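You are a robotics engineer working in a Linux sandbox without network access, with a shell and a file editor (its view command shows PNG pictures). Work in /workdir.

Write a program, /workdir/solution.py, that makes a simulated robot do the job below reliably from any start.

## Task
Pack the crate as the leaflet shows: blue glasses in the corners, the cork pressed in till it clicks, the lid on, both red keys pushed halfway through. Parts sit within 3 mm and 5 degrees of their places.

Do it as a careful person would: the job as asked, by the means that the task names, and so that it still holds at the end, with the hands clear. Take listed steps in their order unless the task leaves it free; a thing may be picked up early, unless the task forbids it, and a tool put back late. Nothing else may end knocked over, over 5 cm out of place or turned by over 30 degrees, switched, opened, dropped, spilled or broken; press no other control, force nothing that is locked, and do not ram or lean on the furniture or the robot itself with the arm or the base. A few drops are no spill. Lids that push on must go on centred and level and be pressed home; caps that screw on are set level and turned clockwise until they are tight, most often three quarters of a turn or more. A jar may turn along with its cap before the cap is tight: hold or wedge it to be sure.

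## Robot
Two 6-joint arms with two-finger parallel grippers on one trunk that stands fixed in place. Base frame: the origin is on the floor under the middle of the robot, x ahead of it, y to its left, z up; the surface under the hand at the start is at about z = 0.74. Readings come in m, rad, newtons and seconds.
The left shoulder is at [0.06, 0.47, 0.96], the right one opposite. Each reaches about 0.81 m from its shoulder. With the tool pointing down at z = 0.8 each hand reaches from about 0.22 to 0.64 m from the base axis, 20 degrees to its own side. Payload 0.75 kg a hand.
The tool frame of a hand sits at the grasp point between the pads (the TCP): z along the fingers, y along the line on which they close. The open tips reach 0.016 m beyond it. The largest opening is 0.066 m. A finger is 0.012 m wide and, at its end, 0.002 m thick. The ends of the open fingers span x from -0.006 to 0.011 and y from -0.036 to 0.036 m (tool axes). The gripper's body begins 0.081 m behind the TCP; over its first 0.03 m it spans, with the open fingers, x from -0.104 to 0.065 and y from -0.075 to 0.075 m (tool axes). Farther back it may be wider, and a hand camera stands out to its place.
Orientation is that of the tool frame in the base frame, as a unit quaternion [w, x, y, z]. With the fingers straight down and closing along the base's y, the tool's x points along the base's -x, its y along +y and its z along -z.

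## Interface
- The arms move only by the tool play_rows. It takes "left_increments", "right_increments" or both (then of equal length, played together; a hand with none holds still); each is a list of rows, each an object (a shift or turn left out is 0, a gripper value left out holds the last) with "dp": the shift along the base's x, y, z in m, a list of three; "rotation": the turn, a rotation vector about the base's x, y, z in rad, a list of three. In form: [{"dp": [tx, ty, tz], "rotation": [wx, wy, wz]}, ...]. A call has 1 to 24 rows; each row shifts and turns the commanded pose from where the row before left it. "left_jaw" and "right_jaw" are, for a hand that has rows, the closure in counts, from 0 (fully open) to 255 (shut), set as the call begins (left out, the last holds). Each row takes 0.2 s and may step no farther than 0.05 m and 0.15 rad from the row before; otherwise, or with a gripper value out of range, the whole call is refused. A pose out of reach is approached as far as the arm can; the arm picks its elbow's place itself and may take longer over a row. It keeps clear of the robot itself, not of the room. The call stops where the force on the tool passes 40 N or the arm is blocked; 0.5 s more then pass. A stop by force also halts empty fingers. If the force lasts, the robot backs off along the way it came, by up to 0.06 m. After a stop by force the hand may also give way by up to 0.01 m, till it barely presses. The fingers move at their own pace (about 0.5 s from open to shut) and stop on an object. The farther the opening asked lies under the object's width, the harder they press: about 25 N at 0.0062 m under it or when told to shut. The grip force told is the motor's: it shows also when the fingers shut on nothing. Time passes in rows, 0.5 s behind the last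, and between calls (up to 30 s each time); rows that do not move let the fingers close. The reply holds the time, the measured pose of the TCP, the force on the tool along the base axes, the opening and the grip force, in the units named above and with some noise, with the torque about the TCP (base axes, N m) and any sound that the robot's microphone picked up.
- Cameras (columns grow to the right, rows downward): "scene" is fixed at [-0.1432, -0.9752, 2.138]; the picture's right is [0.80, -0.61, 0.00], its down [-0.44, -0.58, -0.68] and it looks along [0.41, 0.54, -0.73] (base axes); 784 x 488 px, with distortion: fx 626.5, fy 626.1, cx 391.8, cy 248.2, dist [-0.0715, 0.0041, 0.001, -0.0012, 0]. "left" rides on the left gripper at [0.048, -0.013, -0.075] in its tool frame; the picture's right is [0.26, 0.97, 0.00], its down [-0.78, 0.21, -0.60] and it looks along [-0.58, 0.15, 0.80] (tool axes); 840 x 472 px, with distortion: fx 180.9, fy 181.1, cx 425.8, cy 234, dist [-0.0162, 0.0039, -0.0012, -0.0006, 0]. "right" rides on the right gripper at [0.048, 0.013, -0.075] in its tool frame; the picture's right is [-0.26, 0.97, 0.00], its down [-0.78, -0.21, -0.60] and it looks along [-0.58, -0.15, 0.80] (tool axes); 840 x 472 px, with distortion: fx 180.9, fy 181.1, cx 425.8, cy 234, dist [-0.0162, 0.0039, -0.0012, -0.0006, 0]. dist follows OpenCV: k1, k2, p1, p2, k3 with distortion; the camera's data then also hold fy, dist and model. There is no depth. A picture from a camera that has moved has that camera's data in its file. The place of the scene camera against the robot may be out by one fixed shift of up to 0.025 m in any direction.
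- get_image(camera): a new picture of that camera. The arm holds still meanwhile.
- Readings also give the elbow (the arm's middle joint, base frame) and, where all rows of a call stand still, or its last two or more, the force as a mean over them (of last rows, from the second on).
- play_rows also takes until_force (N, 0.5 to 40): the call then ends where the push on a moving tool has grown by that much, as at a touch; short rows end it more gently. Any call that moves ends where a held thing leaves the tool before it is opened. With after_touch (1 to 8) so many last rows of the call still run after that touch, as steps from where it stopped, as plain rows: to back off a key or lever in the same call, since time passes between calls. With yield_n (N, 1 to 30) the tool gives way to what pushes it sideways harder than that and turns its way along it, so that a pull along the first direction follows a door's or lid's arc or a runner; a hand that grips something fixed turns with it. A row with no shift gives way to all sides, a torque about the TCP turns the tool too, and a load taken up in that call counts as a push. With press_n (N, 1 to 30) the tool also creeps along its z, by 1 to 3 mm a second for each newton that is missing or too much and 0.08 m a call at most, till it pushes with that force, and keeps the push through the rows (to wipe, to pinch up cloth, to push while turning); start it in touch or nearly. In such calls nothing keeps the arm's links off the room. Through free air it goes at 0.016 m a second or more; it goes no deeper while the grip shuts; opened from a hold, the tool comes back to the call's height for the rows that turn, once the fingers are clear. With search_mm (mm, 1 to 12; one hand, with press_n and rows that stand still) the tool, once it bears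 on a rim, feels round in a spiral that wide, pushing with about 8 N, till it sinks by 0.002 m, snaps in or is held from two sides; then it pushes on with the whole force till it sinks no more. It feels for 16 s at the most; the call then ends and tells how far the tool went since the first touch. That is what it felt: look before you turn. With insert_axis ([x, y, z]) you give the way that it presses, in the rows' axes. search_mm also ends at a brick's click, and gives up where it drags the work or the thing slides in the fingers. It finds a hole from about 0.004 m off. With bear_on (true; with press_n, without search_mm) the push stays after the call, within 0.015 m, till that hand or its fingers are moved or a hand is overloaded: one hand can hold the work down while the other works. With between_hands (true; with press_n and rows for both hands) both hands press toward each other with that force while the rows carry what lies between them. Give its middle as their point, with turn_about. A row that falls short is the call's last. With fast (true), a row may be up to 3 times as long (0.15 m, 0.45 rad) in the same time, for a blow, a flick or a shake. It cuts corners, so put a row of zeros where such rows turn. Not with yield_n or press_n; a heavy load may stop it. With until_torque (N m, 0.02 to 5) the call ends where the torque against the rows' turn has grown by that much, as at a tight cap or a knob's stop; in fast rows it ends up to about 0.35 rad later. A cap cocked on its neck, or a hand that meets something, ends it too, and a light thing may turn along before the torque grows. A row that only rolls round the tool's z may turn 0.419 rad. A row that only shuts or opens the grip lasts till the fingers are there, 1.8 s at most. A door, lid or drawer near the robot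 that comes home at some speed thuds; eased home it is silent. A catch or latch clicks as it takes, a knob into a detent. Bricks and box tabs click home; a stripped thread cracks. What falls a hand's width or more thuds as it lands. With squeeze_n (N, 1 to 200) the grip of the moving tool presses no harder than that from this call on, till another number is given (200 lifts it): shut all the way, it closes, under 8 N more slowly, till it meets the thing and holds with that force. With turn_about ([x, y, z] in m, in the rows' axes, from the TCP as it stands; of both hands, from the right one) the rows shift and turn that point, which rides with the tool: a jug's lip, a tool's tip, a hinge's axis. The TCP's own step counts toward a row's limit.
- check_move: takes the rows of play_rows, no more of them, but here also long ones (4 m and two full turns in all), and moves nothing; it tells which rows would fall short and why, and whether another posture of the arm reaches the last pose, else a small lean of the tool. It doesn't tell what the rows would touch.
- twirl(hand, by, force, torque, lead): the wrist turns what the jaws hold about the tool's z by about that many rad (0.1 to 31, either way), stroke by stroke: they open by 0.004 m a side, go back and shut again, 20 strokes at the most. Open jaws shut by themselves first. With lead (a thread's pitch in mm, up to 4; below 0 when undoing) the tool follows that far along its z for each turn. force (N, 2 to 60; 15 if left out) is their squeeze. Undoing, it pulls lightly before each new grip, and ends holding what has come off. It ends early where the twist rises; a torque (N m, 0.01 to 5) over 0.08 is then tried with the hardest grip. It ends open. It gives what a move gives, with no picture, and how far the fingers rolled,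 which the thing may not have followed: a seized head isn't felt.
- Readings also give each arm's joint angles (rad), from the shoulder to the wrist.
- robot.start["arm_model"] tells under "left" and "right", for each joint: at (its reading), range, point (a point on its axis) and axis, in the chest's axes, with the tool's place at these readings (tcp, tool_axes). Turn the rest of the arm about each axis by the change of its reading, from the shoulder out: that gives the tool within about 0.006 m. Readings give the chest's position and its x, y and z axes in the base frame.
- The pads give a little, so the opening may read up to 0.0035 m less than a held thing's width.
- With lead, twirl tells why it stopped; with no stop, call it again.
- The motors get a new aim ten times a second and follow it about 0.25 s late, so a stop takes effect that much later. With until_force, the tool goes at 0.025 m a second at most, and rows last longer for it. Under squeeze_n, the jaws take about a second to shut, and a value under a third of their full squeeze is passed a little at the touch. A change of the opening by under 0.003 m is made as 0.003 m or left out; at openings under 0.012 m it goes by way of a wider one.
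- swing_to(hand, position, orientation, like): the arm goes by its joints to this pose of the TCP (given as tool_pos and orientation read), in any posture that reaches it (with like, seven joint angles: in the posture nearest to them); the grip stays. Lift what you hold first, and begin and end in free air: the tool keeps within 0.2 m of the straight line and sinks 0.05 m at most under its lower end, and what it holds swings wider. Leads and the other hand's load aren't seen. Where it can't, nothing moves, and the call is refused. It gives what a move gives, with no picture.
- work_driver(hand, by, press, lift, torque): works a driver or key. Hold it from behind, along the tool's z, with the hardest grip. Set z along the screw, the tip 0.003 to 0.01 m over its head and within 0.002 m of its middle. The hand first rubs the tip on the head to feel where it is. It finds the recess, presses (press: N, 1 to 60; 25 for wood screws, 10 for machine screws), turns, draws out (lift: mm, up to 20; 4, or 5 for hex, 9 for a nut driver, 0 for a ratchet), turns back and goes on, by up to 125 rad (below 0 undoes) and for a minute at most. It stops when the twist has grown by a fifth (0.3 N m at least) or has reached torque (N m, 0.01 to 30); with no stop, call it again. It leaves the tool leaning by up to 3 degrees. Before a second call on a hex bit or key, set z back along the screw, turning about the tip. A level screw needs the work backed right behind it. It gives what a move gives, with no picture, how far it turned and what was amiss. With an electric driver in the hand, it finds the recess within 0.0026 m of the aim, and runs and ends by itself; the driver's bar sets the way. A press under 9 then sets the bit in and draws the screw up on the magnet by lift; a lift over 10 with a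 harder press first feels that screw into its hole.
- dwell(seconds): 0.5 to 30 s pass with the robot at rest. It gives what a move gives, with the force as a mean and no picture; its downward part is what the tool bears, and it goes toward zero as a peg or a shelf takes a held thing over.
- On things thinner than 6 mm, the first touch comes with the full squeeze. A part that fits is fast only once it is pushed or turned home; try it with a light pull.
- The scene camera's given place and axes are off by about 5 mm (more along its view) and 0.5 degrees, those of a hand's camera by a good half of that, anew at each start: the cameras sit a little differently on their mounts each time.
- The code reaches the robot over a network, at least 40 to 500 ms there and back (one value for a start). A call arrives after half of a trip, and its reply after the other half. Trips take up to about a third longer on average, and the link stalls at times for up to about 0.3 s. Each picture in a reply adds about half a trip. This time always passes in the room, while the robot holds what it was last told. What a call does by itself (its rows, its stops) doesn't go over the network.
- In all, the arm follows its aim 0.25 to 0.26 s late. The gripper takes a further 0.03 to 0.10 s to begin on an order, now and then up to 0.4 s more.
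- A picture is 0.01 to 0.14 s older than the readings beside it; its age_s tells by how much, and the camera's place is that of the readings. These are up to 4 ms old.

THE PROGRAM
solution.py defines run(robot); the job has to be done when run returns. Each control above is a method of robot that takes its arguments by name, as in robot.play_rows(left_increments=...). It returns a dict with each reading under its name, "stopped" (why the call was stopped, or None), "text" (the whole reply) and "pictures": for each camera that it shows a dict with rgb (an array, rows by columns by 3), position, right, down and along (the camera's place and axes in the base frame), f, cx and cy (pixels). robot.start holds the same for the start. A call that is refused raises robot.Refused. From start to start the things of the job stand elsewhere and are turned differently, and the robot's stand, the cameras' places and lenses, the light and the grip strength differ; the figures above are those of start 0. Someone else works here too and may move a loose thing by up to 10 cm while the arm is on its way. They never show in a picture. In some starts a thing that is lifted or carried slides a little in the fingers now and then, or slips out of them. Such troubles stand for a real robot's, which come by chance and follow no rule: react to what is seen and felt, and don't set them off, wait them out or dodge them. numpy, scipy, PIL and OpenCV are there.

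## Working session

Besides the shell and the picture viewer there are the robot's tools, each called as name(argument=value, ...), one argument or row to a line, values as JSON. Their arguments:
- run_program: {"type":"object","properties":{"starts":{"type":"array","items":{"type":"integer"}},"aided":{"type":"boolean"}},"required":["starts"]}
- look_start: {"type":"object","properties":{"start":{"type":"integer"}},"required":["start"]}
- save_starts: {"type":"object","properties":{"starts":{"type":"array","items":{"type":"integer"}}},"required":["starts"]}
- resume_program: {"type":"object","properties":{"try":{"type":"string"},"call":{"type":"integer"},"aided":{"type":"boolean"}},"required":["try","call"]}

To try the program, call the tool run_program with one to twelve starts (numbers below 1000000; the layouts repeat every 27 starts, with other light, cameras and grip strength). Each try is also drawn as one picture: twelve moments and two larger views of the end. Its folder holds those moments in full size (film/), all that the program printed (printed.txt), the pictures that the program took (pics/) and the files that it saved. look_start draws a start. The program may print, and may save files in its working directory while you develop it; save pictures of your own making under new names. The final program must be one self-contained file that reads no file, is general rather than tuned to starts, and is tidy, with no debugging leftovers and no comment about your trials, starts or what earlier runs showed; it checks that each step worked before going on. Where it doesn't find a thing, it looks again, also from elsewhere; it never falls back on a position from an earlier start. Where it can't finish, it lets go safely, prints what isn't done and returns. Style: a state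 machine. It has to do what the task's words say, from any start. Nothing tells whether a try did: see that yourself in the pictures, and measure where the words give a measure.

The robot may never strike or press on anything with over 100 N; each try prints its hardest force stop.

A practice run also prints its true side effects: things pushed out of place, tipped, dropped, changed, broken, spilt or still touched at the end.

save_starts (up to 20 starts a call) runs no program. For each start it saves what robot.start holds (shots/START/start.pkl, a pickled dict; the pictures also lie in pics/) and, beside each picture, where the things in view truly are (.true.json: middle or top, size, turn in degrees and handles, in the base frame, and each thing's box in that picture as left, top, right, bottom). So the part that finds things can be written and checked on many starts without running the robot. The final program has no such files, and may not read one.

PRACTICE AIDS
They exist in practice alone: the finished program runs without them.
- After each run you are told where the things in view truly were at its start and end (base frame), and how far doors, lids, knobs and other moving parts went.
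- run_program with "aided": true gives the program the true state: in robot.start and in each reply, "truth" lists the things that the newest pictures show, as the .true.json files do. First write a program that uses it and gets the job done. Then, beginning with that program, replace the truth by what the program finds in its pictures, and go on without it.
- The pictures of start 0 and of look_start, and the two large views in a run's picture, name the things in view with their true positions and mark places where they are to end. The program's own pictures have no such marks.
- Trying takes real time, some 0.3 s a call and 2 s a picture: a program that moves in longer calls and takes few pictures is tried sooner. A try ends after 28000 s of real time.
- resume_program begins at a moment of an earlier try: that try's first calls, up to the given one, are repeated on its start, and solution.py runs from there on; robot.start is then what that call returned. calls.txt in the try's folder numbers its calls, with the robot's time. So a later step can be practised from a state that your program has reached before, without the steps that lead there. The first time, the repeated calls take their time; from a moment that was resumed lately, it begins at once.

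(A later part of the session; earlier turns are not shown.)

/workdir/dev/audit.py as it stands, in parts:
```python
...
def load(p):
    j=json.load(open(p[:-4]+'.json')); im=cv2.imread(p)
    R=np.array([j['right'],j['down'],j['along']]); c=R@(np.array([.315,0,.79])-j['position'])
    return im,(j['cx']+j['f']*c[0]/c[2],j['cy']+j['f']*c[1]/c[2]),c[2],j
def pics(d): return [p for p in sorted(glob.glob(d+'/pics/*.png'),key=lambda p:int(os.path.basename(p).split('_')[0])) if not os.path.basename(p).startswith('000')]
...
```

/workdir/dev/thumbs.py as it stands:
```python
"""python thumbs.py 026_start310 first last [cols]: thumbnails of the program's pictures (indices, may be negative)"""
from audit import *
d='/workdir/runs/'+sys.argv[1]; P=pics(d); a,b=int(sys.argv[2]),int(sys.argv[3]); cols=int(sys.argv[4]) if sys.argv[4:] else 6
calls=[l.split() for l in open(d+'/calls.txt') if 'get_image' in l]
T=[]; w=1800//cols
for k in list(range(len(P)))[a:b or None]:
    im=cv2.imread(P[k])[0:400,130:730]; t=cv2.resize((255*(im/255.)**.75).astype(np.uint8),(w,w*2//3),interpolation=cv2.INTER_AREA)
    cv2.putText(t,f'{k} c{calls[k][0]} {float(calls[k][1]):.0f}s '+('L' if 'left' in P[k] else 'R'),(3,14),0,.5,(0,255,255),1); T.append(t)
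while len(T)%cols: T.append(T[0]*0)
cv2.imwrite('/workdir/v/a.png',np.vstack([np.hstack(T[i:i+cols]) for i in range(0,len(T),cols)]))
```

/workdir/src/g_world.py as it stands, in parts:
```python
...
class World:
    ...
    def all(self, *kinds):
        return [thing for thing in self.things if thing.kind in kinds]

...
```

View /workdir/v/b.png

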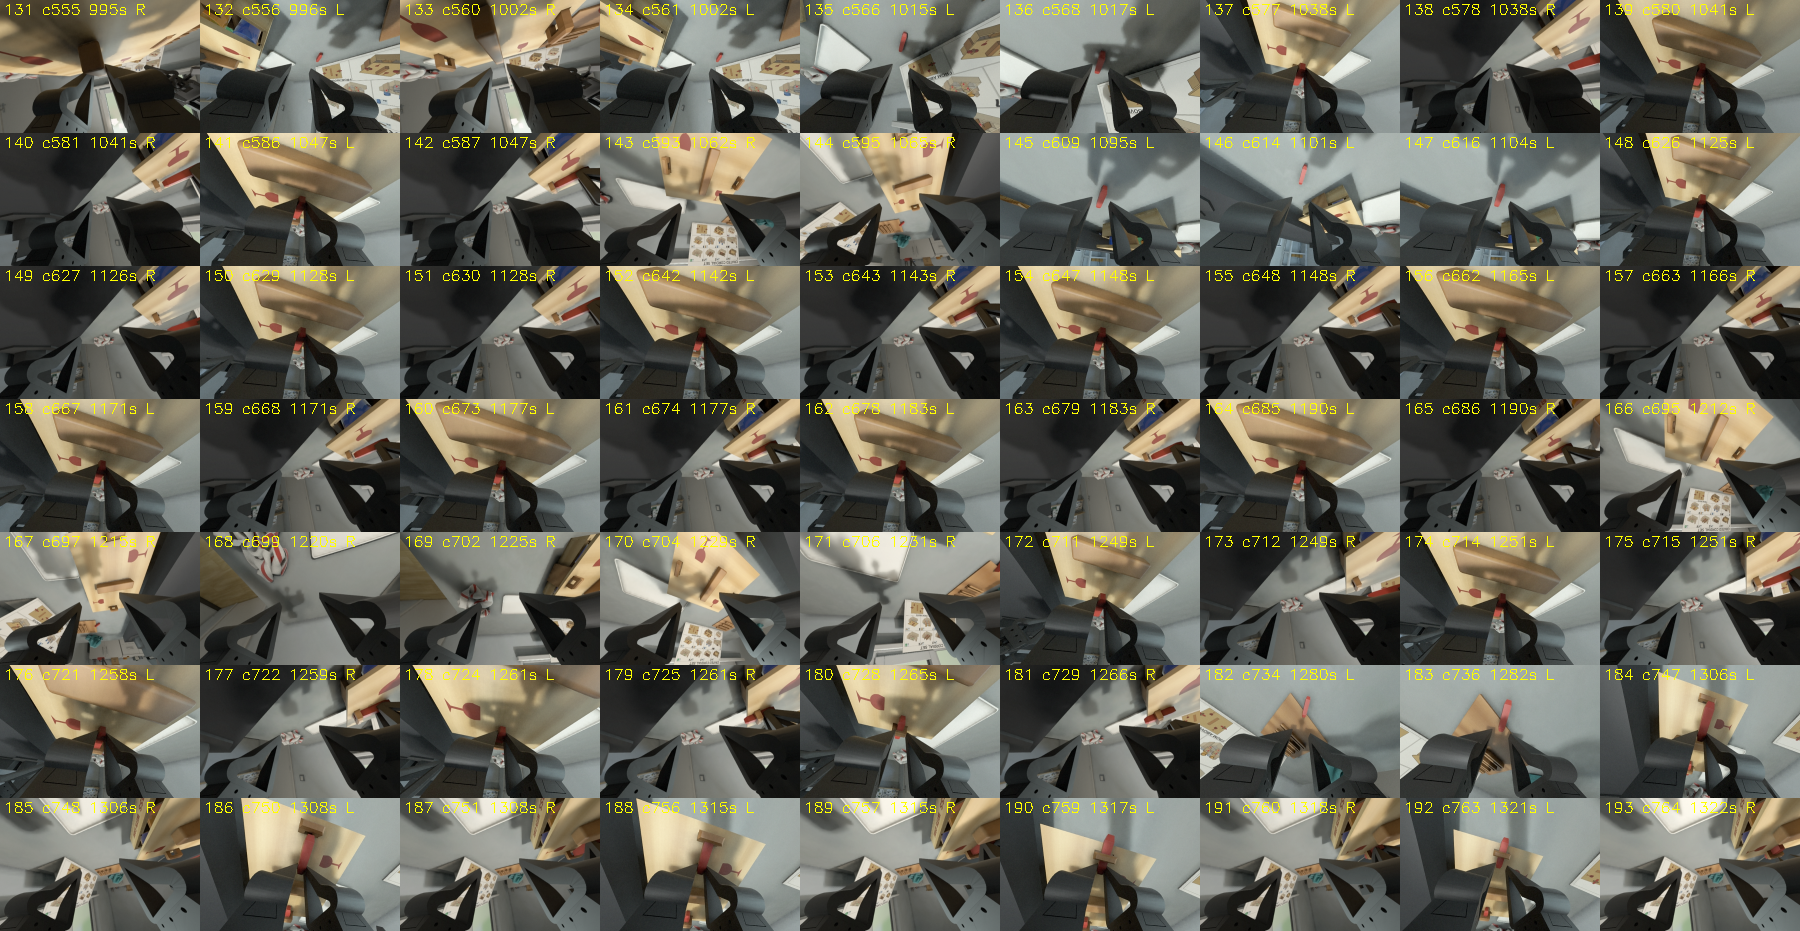

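View /workdir/v/a.png

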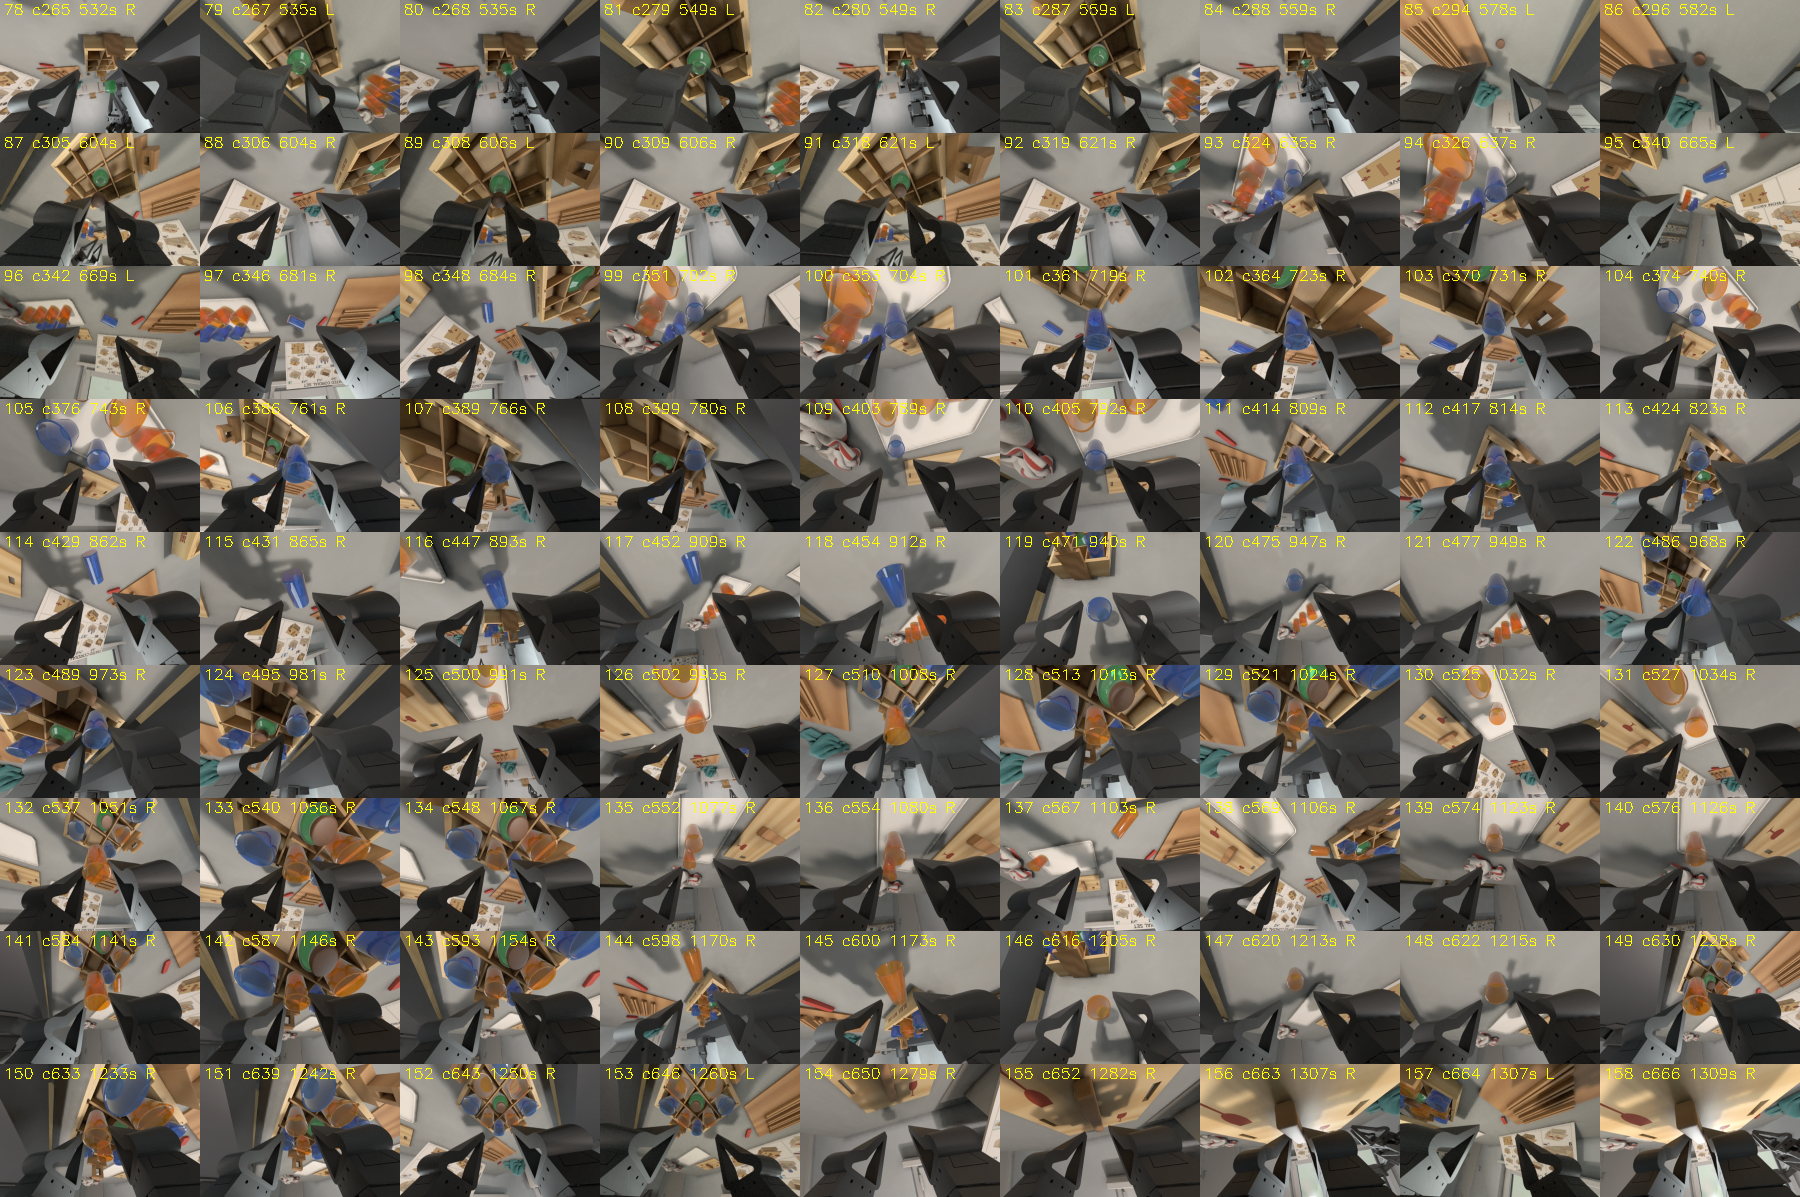

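```bash
cd /workdir && cat > dev/k15.py <<'EOF'
from audit import *
d='/workdir/runs/038_start336'; P=pics(d); T=[]
for k in (139,141,150,152,156,160,164,174,176):
    l=cv2.imread(P[k])[130:290,350:510]; r=cv2.imread(P[k+1])[40:260,480:760]
    l=cv2.resize(l,(264,264),interpolation=cv2.INTER_CUBIC); r=cv2.resize(r,(336,264),interpolation=cv2.INTER_CUBIC)
    t=(255*(np.hstack([l,r])/255.)**.7).astype(np.uint8); cv2.putText(t,str(k),(3,16),0,.6,(0,255,255),2); T.append(t)
cv2.imwrite('/workdir/v/a.png',np.vstack([np.hstack(T[i:i+3]) for i in range(0,9,3)]))
for k in (139,141,150,152,154,156,158,160,162,164,174,176,178):
    print(k,np.round(np.array(json.load(open(P[k][:-4]+'.json'))['position'])*1000,1))
EOF
cd dev && python k15.py; cd .. && sed -n 338,500p src/j_job.py
```

```text
139 [296.2  24.4 908.2]
141 [299.1  11.8 900.2]
150 [296.5  13.1 912.4]
152 [300.9   2.3 903.3]
154 [299.4   7.9 909.8]
156 [303.3  -4.2 902.6]
158 [300.5  -1.  912.1]
160 [305.3 -12.8 902.8]
162 [302.8  -8.4 913.3]
164 [307.5 -19.7 902.5]
174 [304.7 -15.4 914. ]
176 [303.4 -29.8 902.2]
178 [304.4 -52.3 904.1]
        return self.choose

    # -- states: packing

    @property
    def entry(self):
        return self.crate.pose[:3, :3] @ self.plan.place.entry

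    def seat(self, crate):
        """Where the part in hand is to end, with the crate at a pose."""
        pose, kind = self.plan.place.pose, self.plan.place.kind
        if kind is Kinds.cork:
            pose = flat(*self.world.one(Kinds.flask).local[:2, 3], pose[2, 3])
        return nearest_alike(kind, crate @ pose, self.plan.goal)

    def both_views(self):
        return [self.pilot.look(arm) for arm in [self.plan.arm] + [self.plan.arm.other] * self.watched]

    def measure_hold(self, doubt):
        """Looks how the part sits in the fingers, and works out the tool's pose at which it will be seated."""
        arm, thing = self.plan.arm, self.plan.thing
        if not arm.grips(thing.grasp.width):
            raise Trouble(f"the {thing.kind.name} has slipped from the fingers")
        spread, views = np.array([2.5 * MM, 0.5 * MM, 2.5 * MM, 1 * DEG, 3 * DEG, 1 * DEG]), self.both_views()
        for factor in (doubt, 2.5, 4):
            crate = self.scout.compare(thing, views, arm.pose @ frame(PAD), factor * spread)
            if crate is not None:
                self.tool = self.seat(crate) @ inverse(thing.local)
                return
        raise Trouble(f"the {thing.kind.name} does not show in the fingers")

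    def to_go(self):
        """How far the part in hand still is from its seat, along its way in."""
        return difference(self.plan.thing.pose, self.tool @ self.plan.thing.local)[:3] @ unit(self.entry)

    def carry(self):
        """Brings the part over its place, and the other hand's camera to where it can watch."""
        arm, thing, watcher = self.plan.arm, self.plan.thing, self.plan.arm.other
        tool = self.seat(self.crate.pose) @ inverse(thing.local)
        hover = shifted(tool, self.entry + 9 * MM * EZ)
        self.pilot.park(watcher)
        self.pilot.travel(arm, shifted(hover, 0.012 * EZ))
        self.watched = thing.shape is not GLASS and self.pilot.post(watcher, thing, [hover, tool, arm.pose])
        note("  watcher", self.watched, watcher.pose[:3, 3] / MM, watcher.pose[:3, 2])
        self.measure_hold(1.0)
        return self.lower if thing.shape is GLASS else self.enter

    def enter(self):
        """Lines the part up at the brink of its place and starts it in; tries anew if it catches."""
        arm, thing, entry = self.plan.arm, self.plan.thing, self.entry
        upright, depth = entry[2] > size(entry) / 2, min(9 * MM, 0.7 * size(entry)) + 4 * MM * (thing.kind is Kinds.key)
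        for attempt in range(1, 5):
            arm.line(shifted(self.tool, entry + 9 * MM * EZ), 0.012)
            self.measure_hold(0.5)
            brink = shifted(self.tool, entry + 2.5 * MM * EZ * upright)
            arm.creep(brink, thing.local[:3, 3], lever=0.01 + thing.shape.radius * bool(thing.kind.period))
            note("  brink", difference(thing.pose, brink @ thing.local) / U, arm.force)
            self.retreat, before = shifted(arm.pose, 4 * MM * unit(entry)), thing.local
            if upright:
                arm.creep(shifted(self.tool, entry - depth * EZ), thing.local[:3, 3], 3 * MM, 0)
            else:
                onward = (size(entry) - depth - self.to_go()) * unit(entry)
                arm.line(shifted(arm.pose, onward), 0.003, free=False, sag=2 * MM * attempt)
            if thing.kind.period:
                self.measure_hold(0.7)
            note("  probe", difference(thing.pose, shifted(self.tool, entry - depth * unit(entry)) @ thing.local) / U, arm.force)
            turned = size(difference(thing.local, before)[3:])
            if self.to_go() < size(entry) - depth + 4 * MM and turned < (1.5 if upright else 6) * DEG:
                return self.press if thing.kind is Kinds.cork else self.push if thing.kind.period else self.lower
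            arm.line(self.retreat, 0.006, free=False)
            arm.line(shifted(self.tool, entry + 0.03 * EZ))
        raise Trouble(f"the {thing.kind.name} does not go in")

    def push(self):
        """Slides a guided part home."""
        arm, thing = self.plan.arm, self.plan.thing
        arm.line(shifted(self.tool, -1 * MM * EZ), 0.005, free=False)
        for _ in range(4 * (thing.kind is Kinds.key)):
            self.measure_hold(0.7)
            note("  pushed", difference(thing.pose, self.tool @ thing.local) / U, arm.force)
            if abs(self.to_go()) < 1.3 * MM:
                break
            arm.line(shifted(arm.pose, -self.to_go() * unit(self.entry)), 0.003, free=False)
        return self.release

    def lower(self):
        """Stands a loose part in the middle of its cell."""
        arm, thing = self.plan.arm, self.plan.thing
        if thing.shape is GLASS:
            arm.line(shifted(self.tool, self.entry + 0.035 * EZ))
        arm.line(shifted(self.tool, 9 * MM * EZ), 0.008)
        self.measure_hold(0.6)
        allowance = self.tool[:3, :3] @ self.settling[arm] * (1, 1, 0) * (thing.shape is GLASS)
        arm.creep(shifted(self.tool, -0.3 * MM * EZ - allowance), thing.local[:3, 3], 0.7 * MM, 0)
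        return self.release

    def press(self):
        """Presses the cork, harder each time, till it is heard to snap in; it is then one with the flask."""
        arm, cork, flask = self.plan.arm, self.plan.thing, self.world.one(Kinds.flask)
        for force in (9, 14, 20, 27, 0):
            if any(sound in arm.heard for sound in ("snap", "click")):
                break
            if self.to_go() < -5 * MM:
                self.let_go()
                raise Trouble("the fingers have slid down the cork")
            if not force:
                raise Trouble("the cork does not click")
            arm.press(force, cork.local[:3, 3])
            note("  pressed", force, difference(cork.pose, self.tool @ cork.local) / U, arm.force, arm.heard)
        self.world.things = self.world.apart_from(cork, flask)
        self.todo[0] = flask.place._replace(kind=Kinds.corked)
        corked = self.world.add(Kinds.corked, cork.local @ frame((0, 0, -CORK_SEAT * MM)), arm)
        self.plan = self.plan._replace(thing=corked, place=self.todo[0])
        return self.release

    def release(self):
        thing, seat = self.plan.thing, self.seat(self.crate.pose)
        note("  seated", difference(thing.pose, self.tool @ thing.local) / U, self.plan.arm.force, round(self.plan.arm.opening / MM, 1))
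        thing.put(seat if thing.kind.tight else frame((*thing.pose[:2, 3], seat[2, 3]), seat[:3, :3]), self.crate)
        thing.place, thing.astray = self.todo.pop(0), False
        self.let_go()
        return self.check

    def verify(self, thing, views, tolerance):
        """Measures a packed thing; its place is opened again if it is not there, or not true enough."""
        def measured(shift, height, tilt):
            doubts = np.r_[shift, shift, height, [tilt] * 3]
            return self.scout.compare(thing, views, frame(thing.middle), doubts) is not None

        def miss():
            return difference(thing.local @ frame(thing.shape.middle), seat @ frame(thing.shape.middle))

        place, tight = thing.place, thing.kind.tight
        spread = np.array([0.6 * MM, 1.2 * MM, 0.3 * DEG] if tight else [1.5 * MM, 0.8 * MM, 1 * DEG])
        shows = measured(*spread) or measured(*3 * spread)
        seat = nearest_alike(thing.kind, place.pose, thing.local)
        seated = shows and abs(miss()[2]) < 3 * MM and size(miss()[3:]) < 4 * DEG
        note("  check0", thing.kind.name, shows, miss() / U)
        if seated and not thing.kind.period:
            thing.local = shifted(seat, miss()[:3] * (1, 1, 0))
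            measured(1.5 * MM, 0.1 * MM, 0.15 * DEG)
        note("  check", thing.kind.name, shows, miss() / U)
        if seated and size(miss()[:2]) < (3 * MM if tight else tolerance):
            thing.local = seat if tight else thing.local
            return True
        thing.place = None
        self.todo.insert(0, place)
        if not shows:
            self.world.forget(thing)
            raise Trouble(f"the {thing.kind.name} does not show in its place")
        return False

    def check(self):
        arm, thing, place = self.plan.arm, self.plan.thing, self.plan.place
        good = self.verify(thing, self.both_views(), min(1.9 + 0.25 * self.redone, 2.8) * MM)
        if thing.shape is GLASS:
            miss = thing.middle - apply(self.crate.pose @ place.pose, GLASS.middle)
            self.settling[arm] += 0.3 * self.tool[:3, :3].T @ (miss * (1, 1, 0)).clip(-2.5 * MM, 2.5 * MM)
        if good:
            self.troubles = self.redone = self.moves = 0
            self.planner.shunned = []
        else:
            self.redone += 1
```

View /workdir/v/a.png

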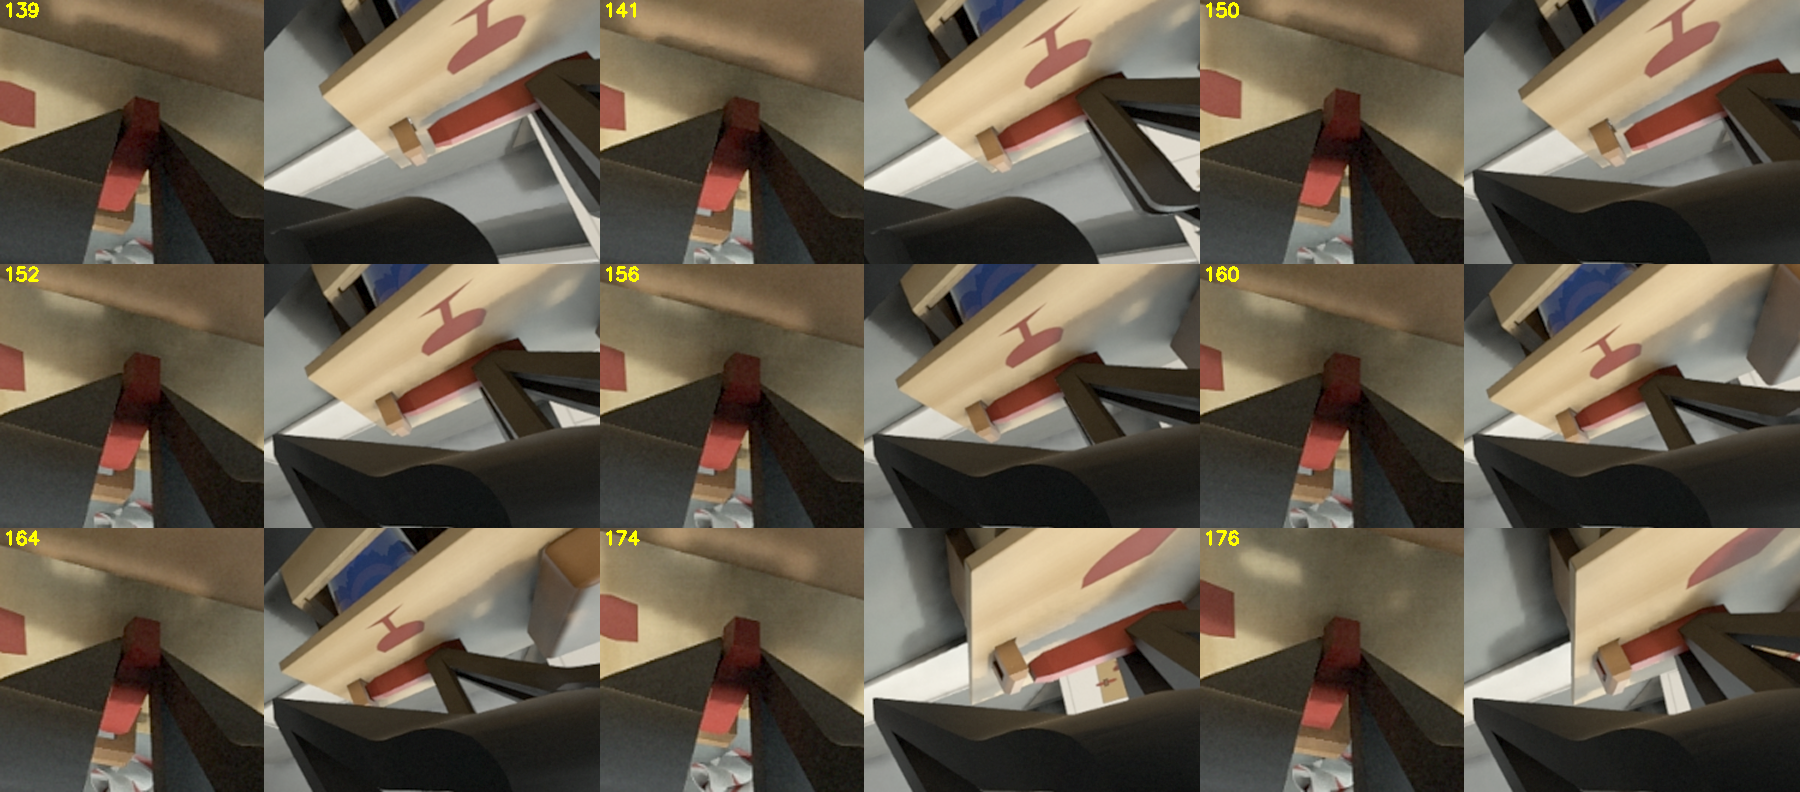

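```bash
cd /workdir && cat > dev/k15.py <<'EOF'
from audit import *
d='/workdir/runs/038_start336'; P=pics(d); T=[]
for k,(u,v) in ((141,(578,166)),(152,(587,164)),(156,(580,170)),(160,(570,175)),(176,(604,155))):
    l=cv2.imread(P[k])[228:288,390:450]; r=cv2.imread(P[k+1])[v-30:v+30,u-22:u+38]
    t=np.vstack([cv2.resize(x,(360,360),interpolation=cv2.INTER_CUBIC) for x in (l,r)])
    t=(255*(t/255.)**.7).astype(np.uint8); cv2.putText(t,str(k),(3,16),0,.6,(0,255,255),2); T.append(t)
cv2.imwrite('/workdir/v/a.png',np.hstack(T))
EOF
cd dev && python k15.py; cd ..; grep -n "^KEY\b" -A4 src/d_models.py; python - <<'EOF'
import glob,re
n=r=0
for p in sorted(glob.glob('/workdir/runs/0[23]*/log.txt')):
    L=open(p).read().split('\n'); cur=None; seq=[]
    for l in L:
        if ' take ' in l: cur='key' in l; seq=[]
        if cur and ' probe ' in l: seq.append(l[14:90])
        if cur and (' seated ' in l or 'trouble' in l) and seq:
            n+=1
            if len(seq)>1: r+=1; print(p.split('/')[3],len(seq),seq[0][:60],l[14:50])
            seq=[]
print(n,r)
EOF
```

```text
020_start119 2   probe [0.7 -9.5 4.6 -0.8 -0.2 -0.8] [2.1 -9.7 -0.7]   seated [0.9 -1.3 0.9 0.4 0.3 -0.0]
021_start130 4   probe [-0.2 -9.2 6.0 -0.6 -0.8 -0.7] [1.6 -9.2 0.1] trouble: the key does not go in
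021_start134 2   probe [0.7 -9.2 6.4 -0.3 -0.8 -0.6] [3.0 -9.2 -0.6]   seated [0.7 -1.2 0.3 1.2 -0.6 0.2]
111 3
```

View /workdir/v/a.png

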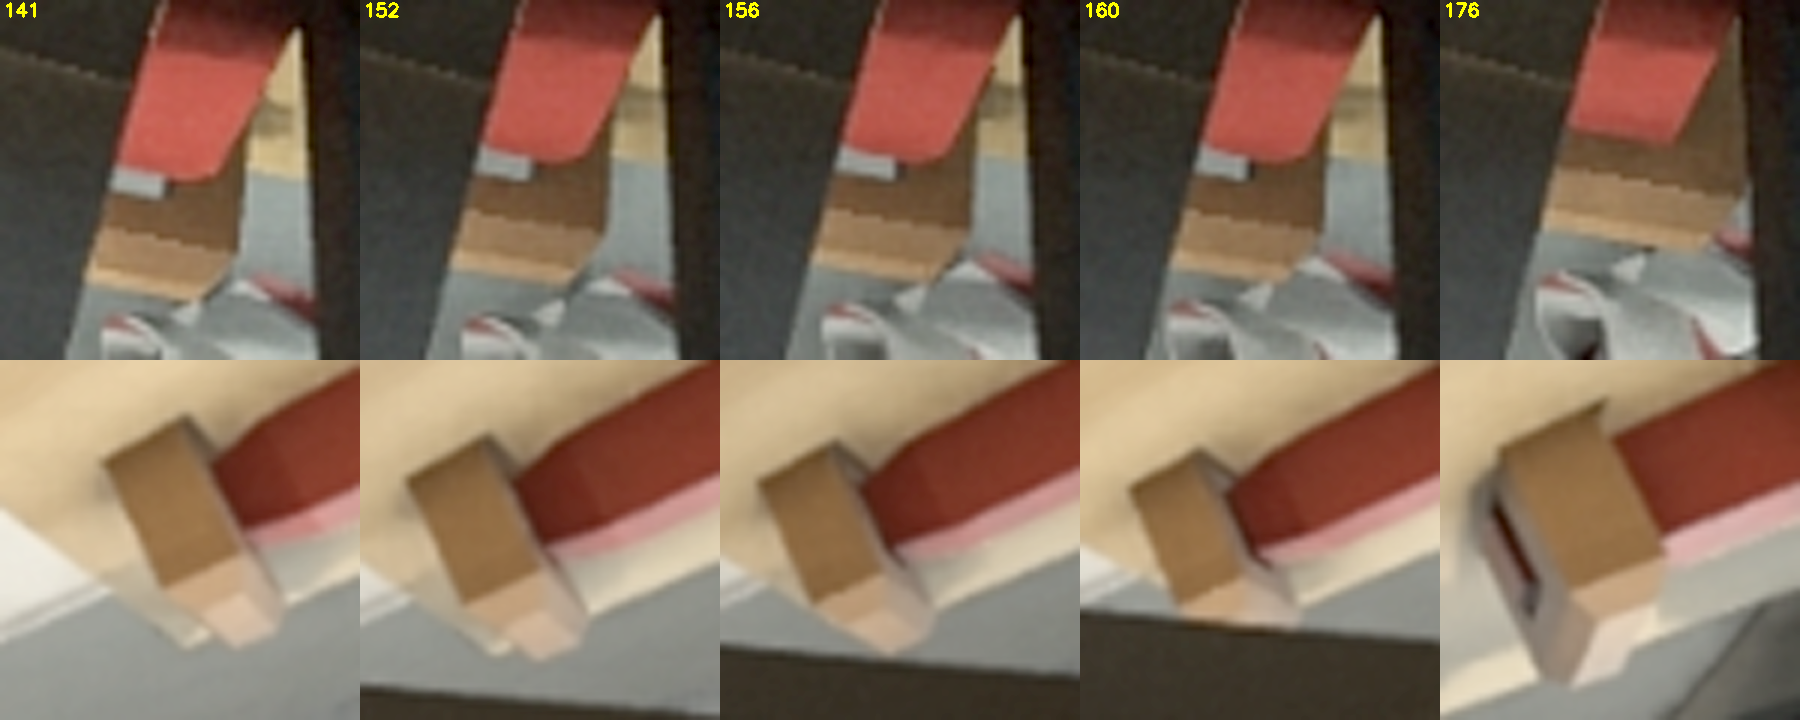

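```bash
cd /workdir && cat > dev/k15.py <<'EOF'
from audit import *
T=[]
for s in (333,334,340):
    P=pics(f'/workdir/runs/038_start{s}'); best=None
    for p in P:
        if 'left' not in p: continue
        im=cv2.imread(p); t=im[0:240,270:570]; hsv=cv2.cvtColor(t,cv2.COLOR_BGR2HSV)
        j=json.load(open(p[:-4]+'.json'))
        blue=((hsv[...,0]>100)&(hsv[...,0]<128)&(hsv[...,1]>70)&(hsv[...,2]>25)).mean(); green=((hsv[...,0]>45)&(hsv[...,0]<85)&(hsv[...,1]>70)&(hsv[...,2]>20)).mean()
        if blue>.02 and green>.004: best=(p,t)
    t=cv2.resize((255*(best[1]/255.)**.7).astype(np.uint8),(600,480),interpolation=cv2.INTER_CUBIC); cv2.putText(t,f'{s} '+os.path.basename(best[0]),(5,20),0,.6,(0,255,255),2); T.append(t)
cv2.imwrite('/workdir/v/b.png',np.hstack(T))
EOF
cd dev && python k15.py; cd .. && python dev/thumbs.py 038_start337 -120 0 12; cmp solution.py runs/038_start341/solution.py && echo "same as run"; grep -n -i "open(\|pickle\|truth\|note(\|start [0-9]\|trial\|debug\|TODO:\|import " solution.py; sed -n 1,16p solution.py; tail -42 solution.py
```

```text
same as run
2:from collections import namedtuple
3:from copy import copy
4:from functools import cached_property, lru_cache
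5:from itertools import chain, product
7:import cv2
8:import numpy as np
9:from scipy.optimize import least_squares
10:from scipy.spatial import ConvexHull, cKDTree
11:from scipy.spatial.transform import Rotation
1915:        for place in self.undone + self.todo:
1971:        if not self.todo:
"""Packs the crate of the cordial set as its leaflet shows."""
from collections import namedtuple
from copy import copy
from functools import cached_property, lru_cache
from itertools import chain, product

import cv2
import numpy as np
from scipy.optimize import least_squares
from scipy.spatial import ConvexHull, cKDTree
from scipy.spatial.transform import Rotation

MM = 1e-3
DEG = np.pi / 180
TABLE = 0.74
HANDS = ("left", "right")
            self.troubles = self.redone = self.moves = 0
            self.planner.shunned = []
        else:
            self.redone += 1
        return self.choose

    def inspect(self):
        """Looks over the flask and the glasses once more before the lid hides them."""
        views = [view for arm in self.arms[::-1] for view in self.pilot.look_at(arm, self.crate.middle, 0.2)]
        results = [self.verify(thing, views, 2.7 * MM)
                   for thing in self.world.all(Kinds.corked, Kinds.blue, Kinds.orange) if thing.place]
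        self.inspections = 0 if all(results) else self.inspections - 1
        return self.choose

    # -- states: ending

    def tidy(self):
        """Slides the rack back if it has been drawn far from where it stood."""
        rack, self.plan, self.moves = self.world.one(Kinds.rack), None, self.moves + 1
        if size(self.drawn) > 0.035 and self.moves <= 3:
            goals = [(shifted(rack.pose, -share * self.drawn), 5 * (1 - share)) for share in (1, 0.75, 0.5)]
            self.plan = self.planner.plan(rack, goals, sliding_grasps_of(rack))
        return self.approach if self.plan else self.finish

    def give_up(self):
        """Puts down what is in the hands."""
        self.undone, self.todo = self.undone + self.todo, []
        self.recover()
        for load in filter(None, map(self.world.load, self.arms)):
            self.plan = self.plan_shift(load) or self.planner.plan(load, [(load.origin, 0)], [])
            if self.plan:
                return self.put_down
        return self.finish

    def finish(self):
        for arm in self.arms:
            self.pilot.park(arm)
        return None


def run(robot):
    Job(robot).run()
```

View /workdir/v/b.png

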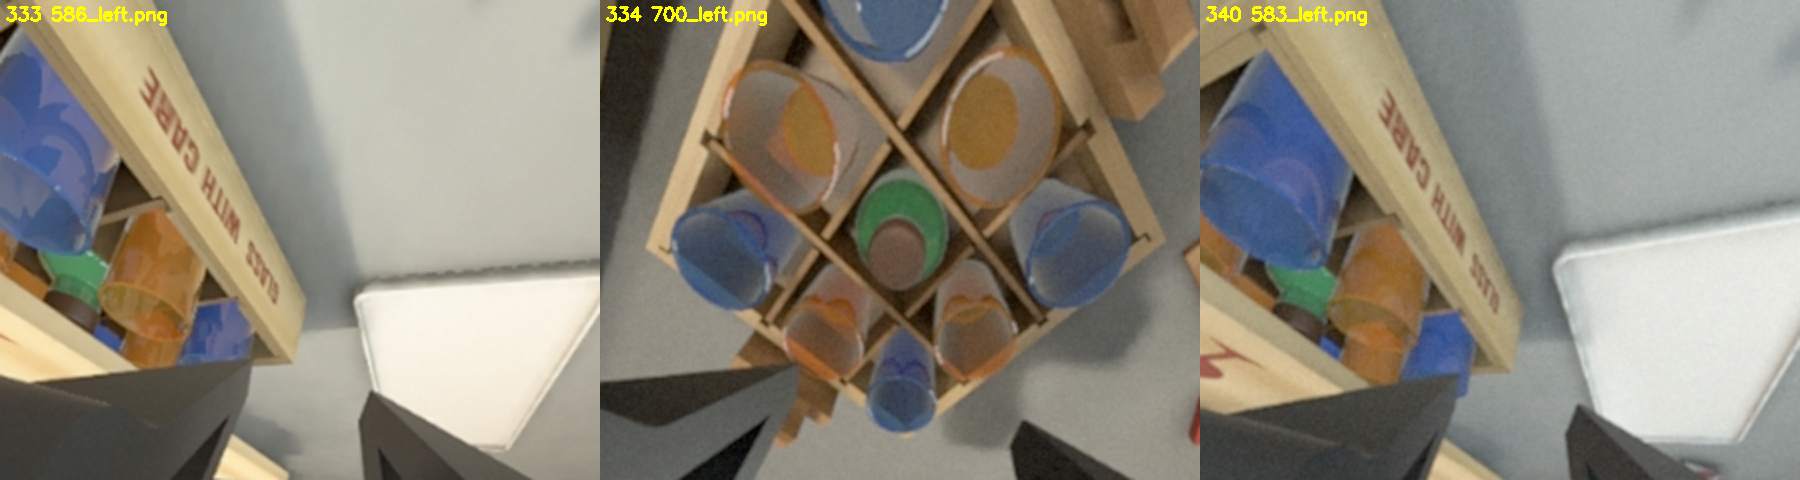

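View /workdir/v/a.png

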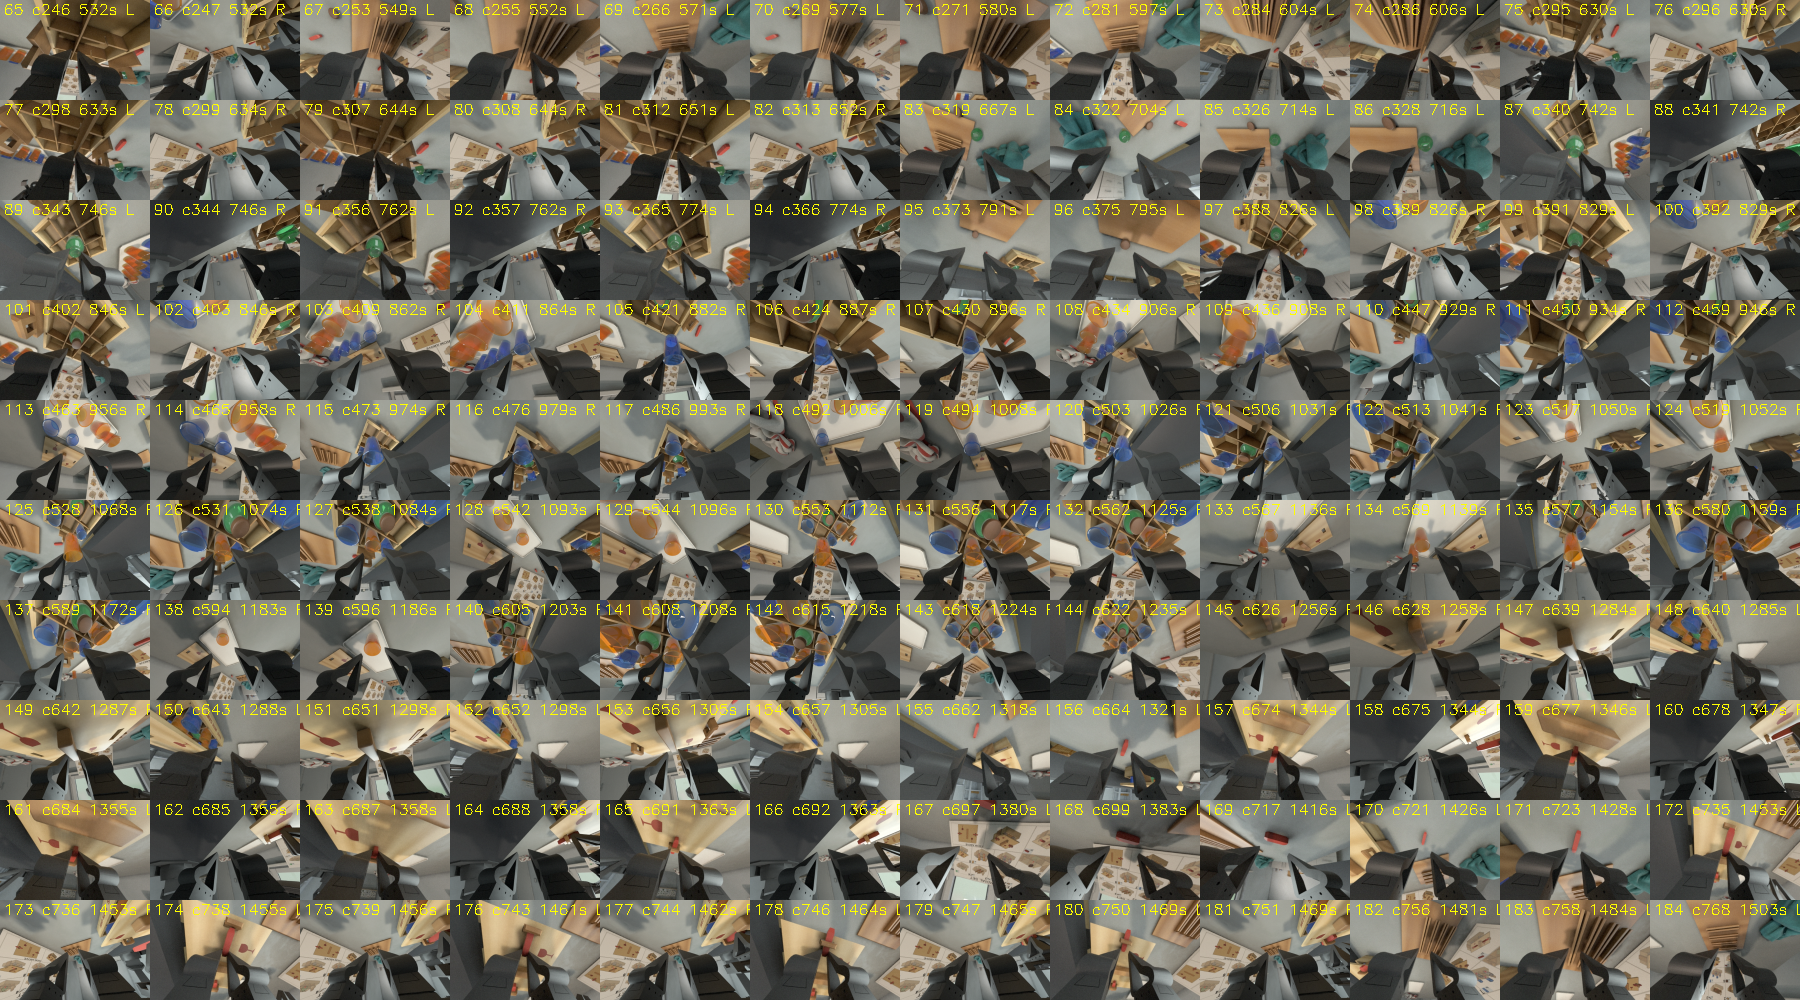

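```bash
cd /workdir && cat > dev/k15.py <<'EOF'
from audit import *
T=[]
for s in (333,340):
    P=pics(f'/workdir/runs/038_start{s}'); best=None
    for i,p in enumerate(P):
        if 'left' in p and i>12 and all('right' in q for q in P[i-12:i]): best=p
    t=cv2.imread(best)[0:240,270:570]
    t=cv2.resize((255*(t/255.)**.7).astype(np.uint8),(600,480),interpolation=cv2.INTER_CUBIC); cv2.putText(t,f'{s} '+os.path.basename(best),(5,20),0,.6,(0,255,255),2); T.append(t)
cv2.imwrite('/workdir/v/b.png',np.hstack(T))
EOF
cd dev && python k15.py; cd .. && python dev/thumbs.py 038_start337 18 66 8
```

```text
(no output)
```

View /workdir/v/b.png

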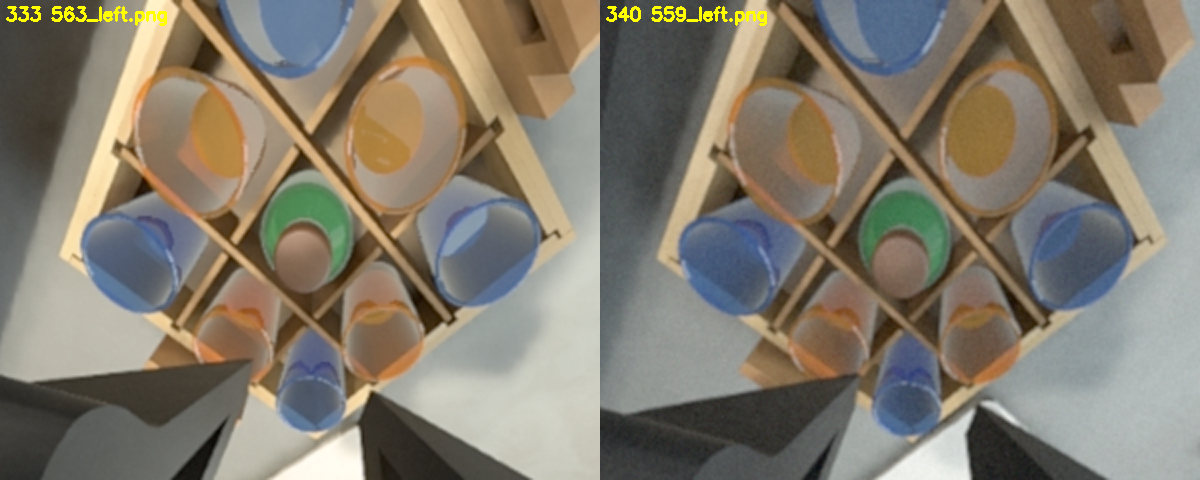

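View /workdir/v/a.png

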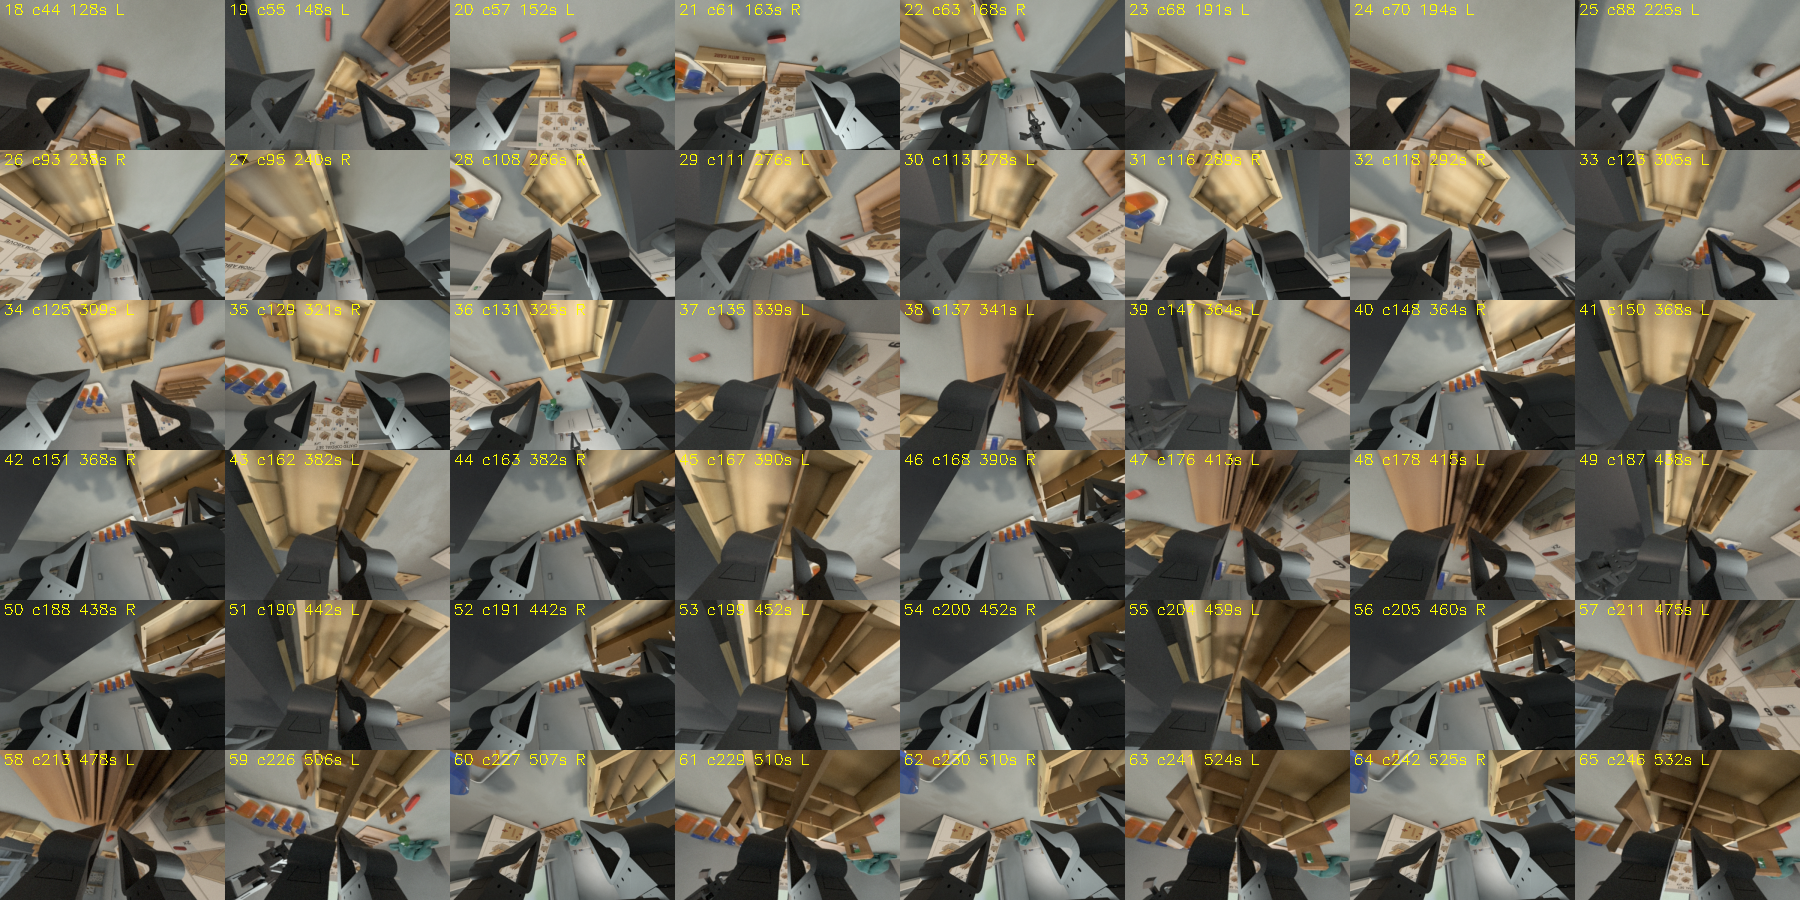

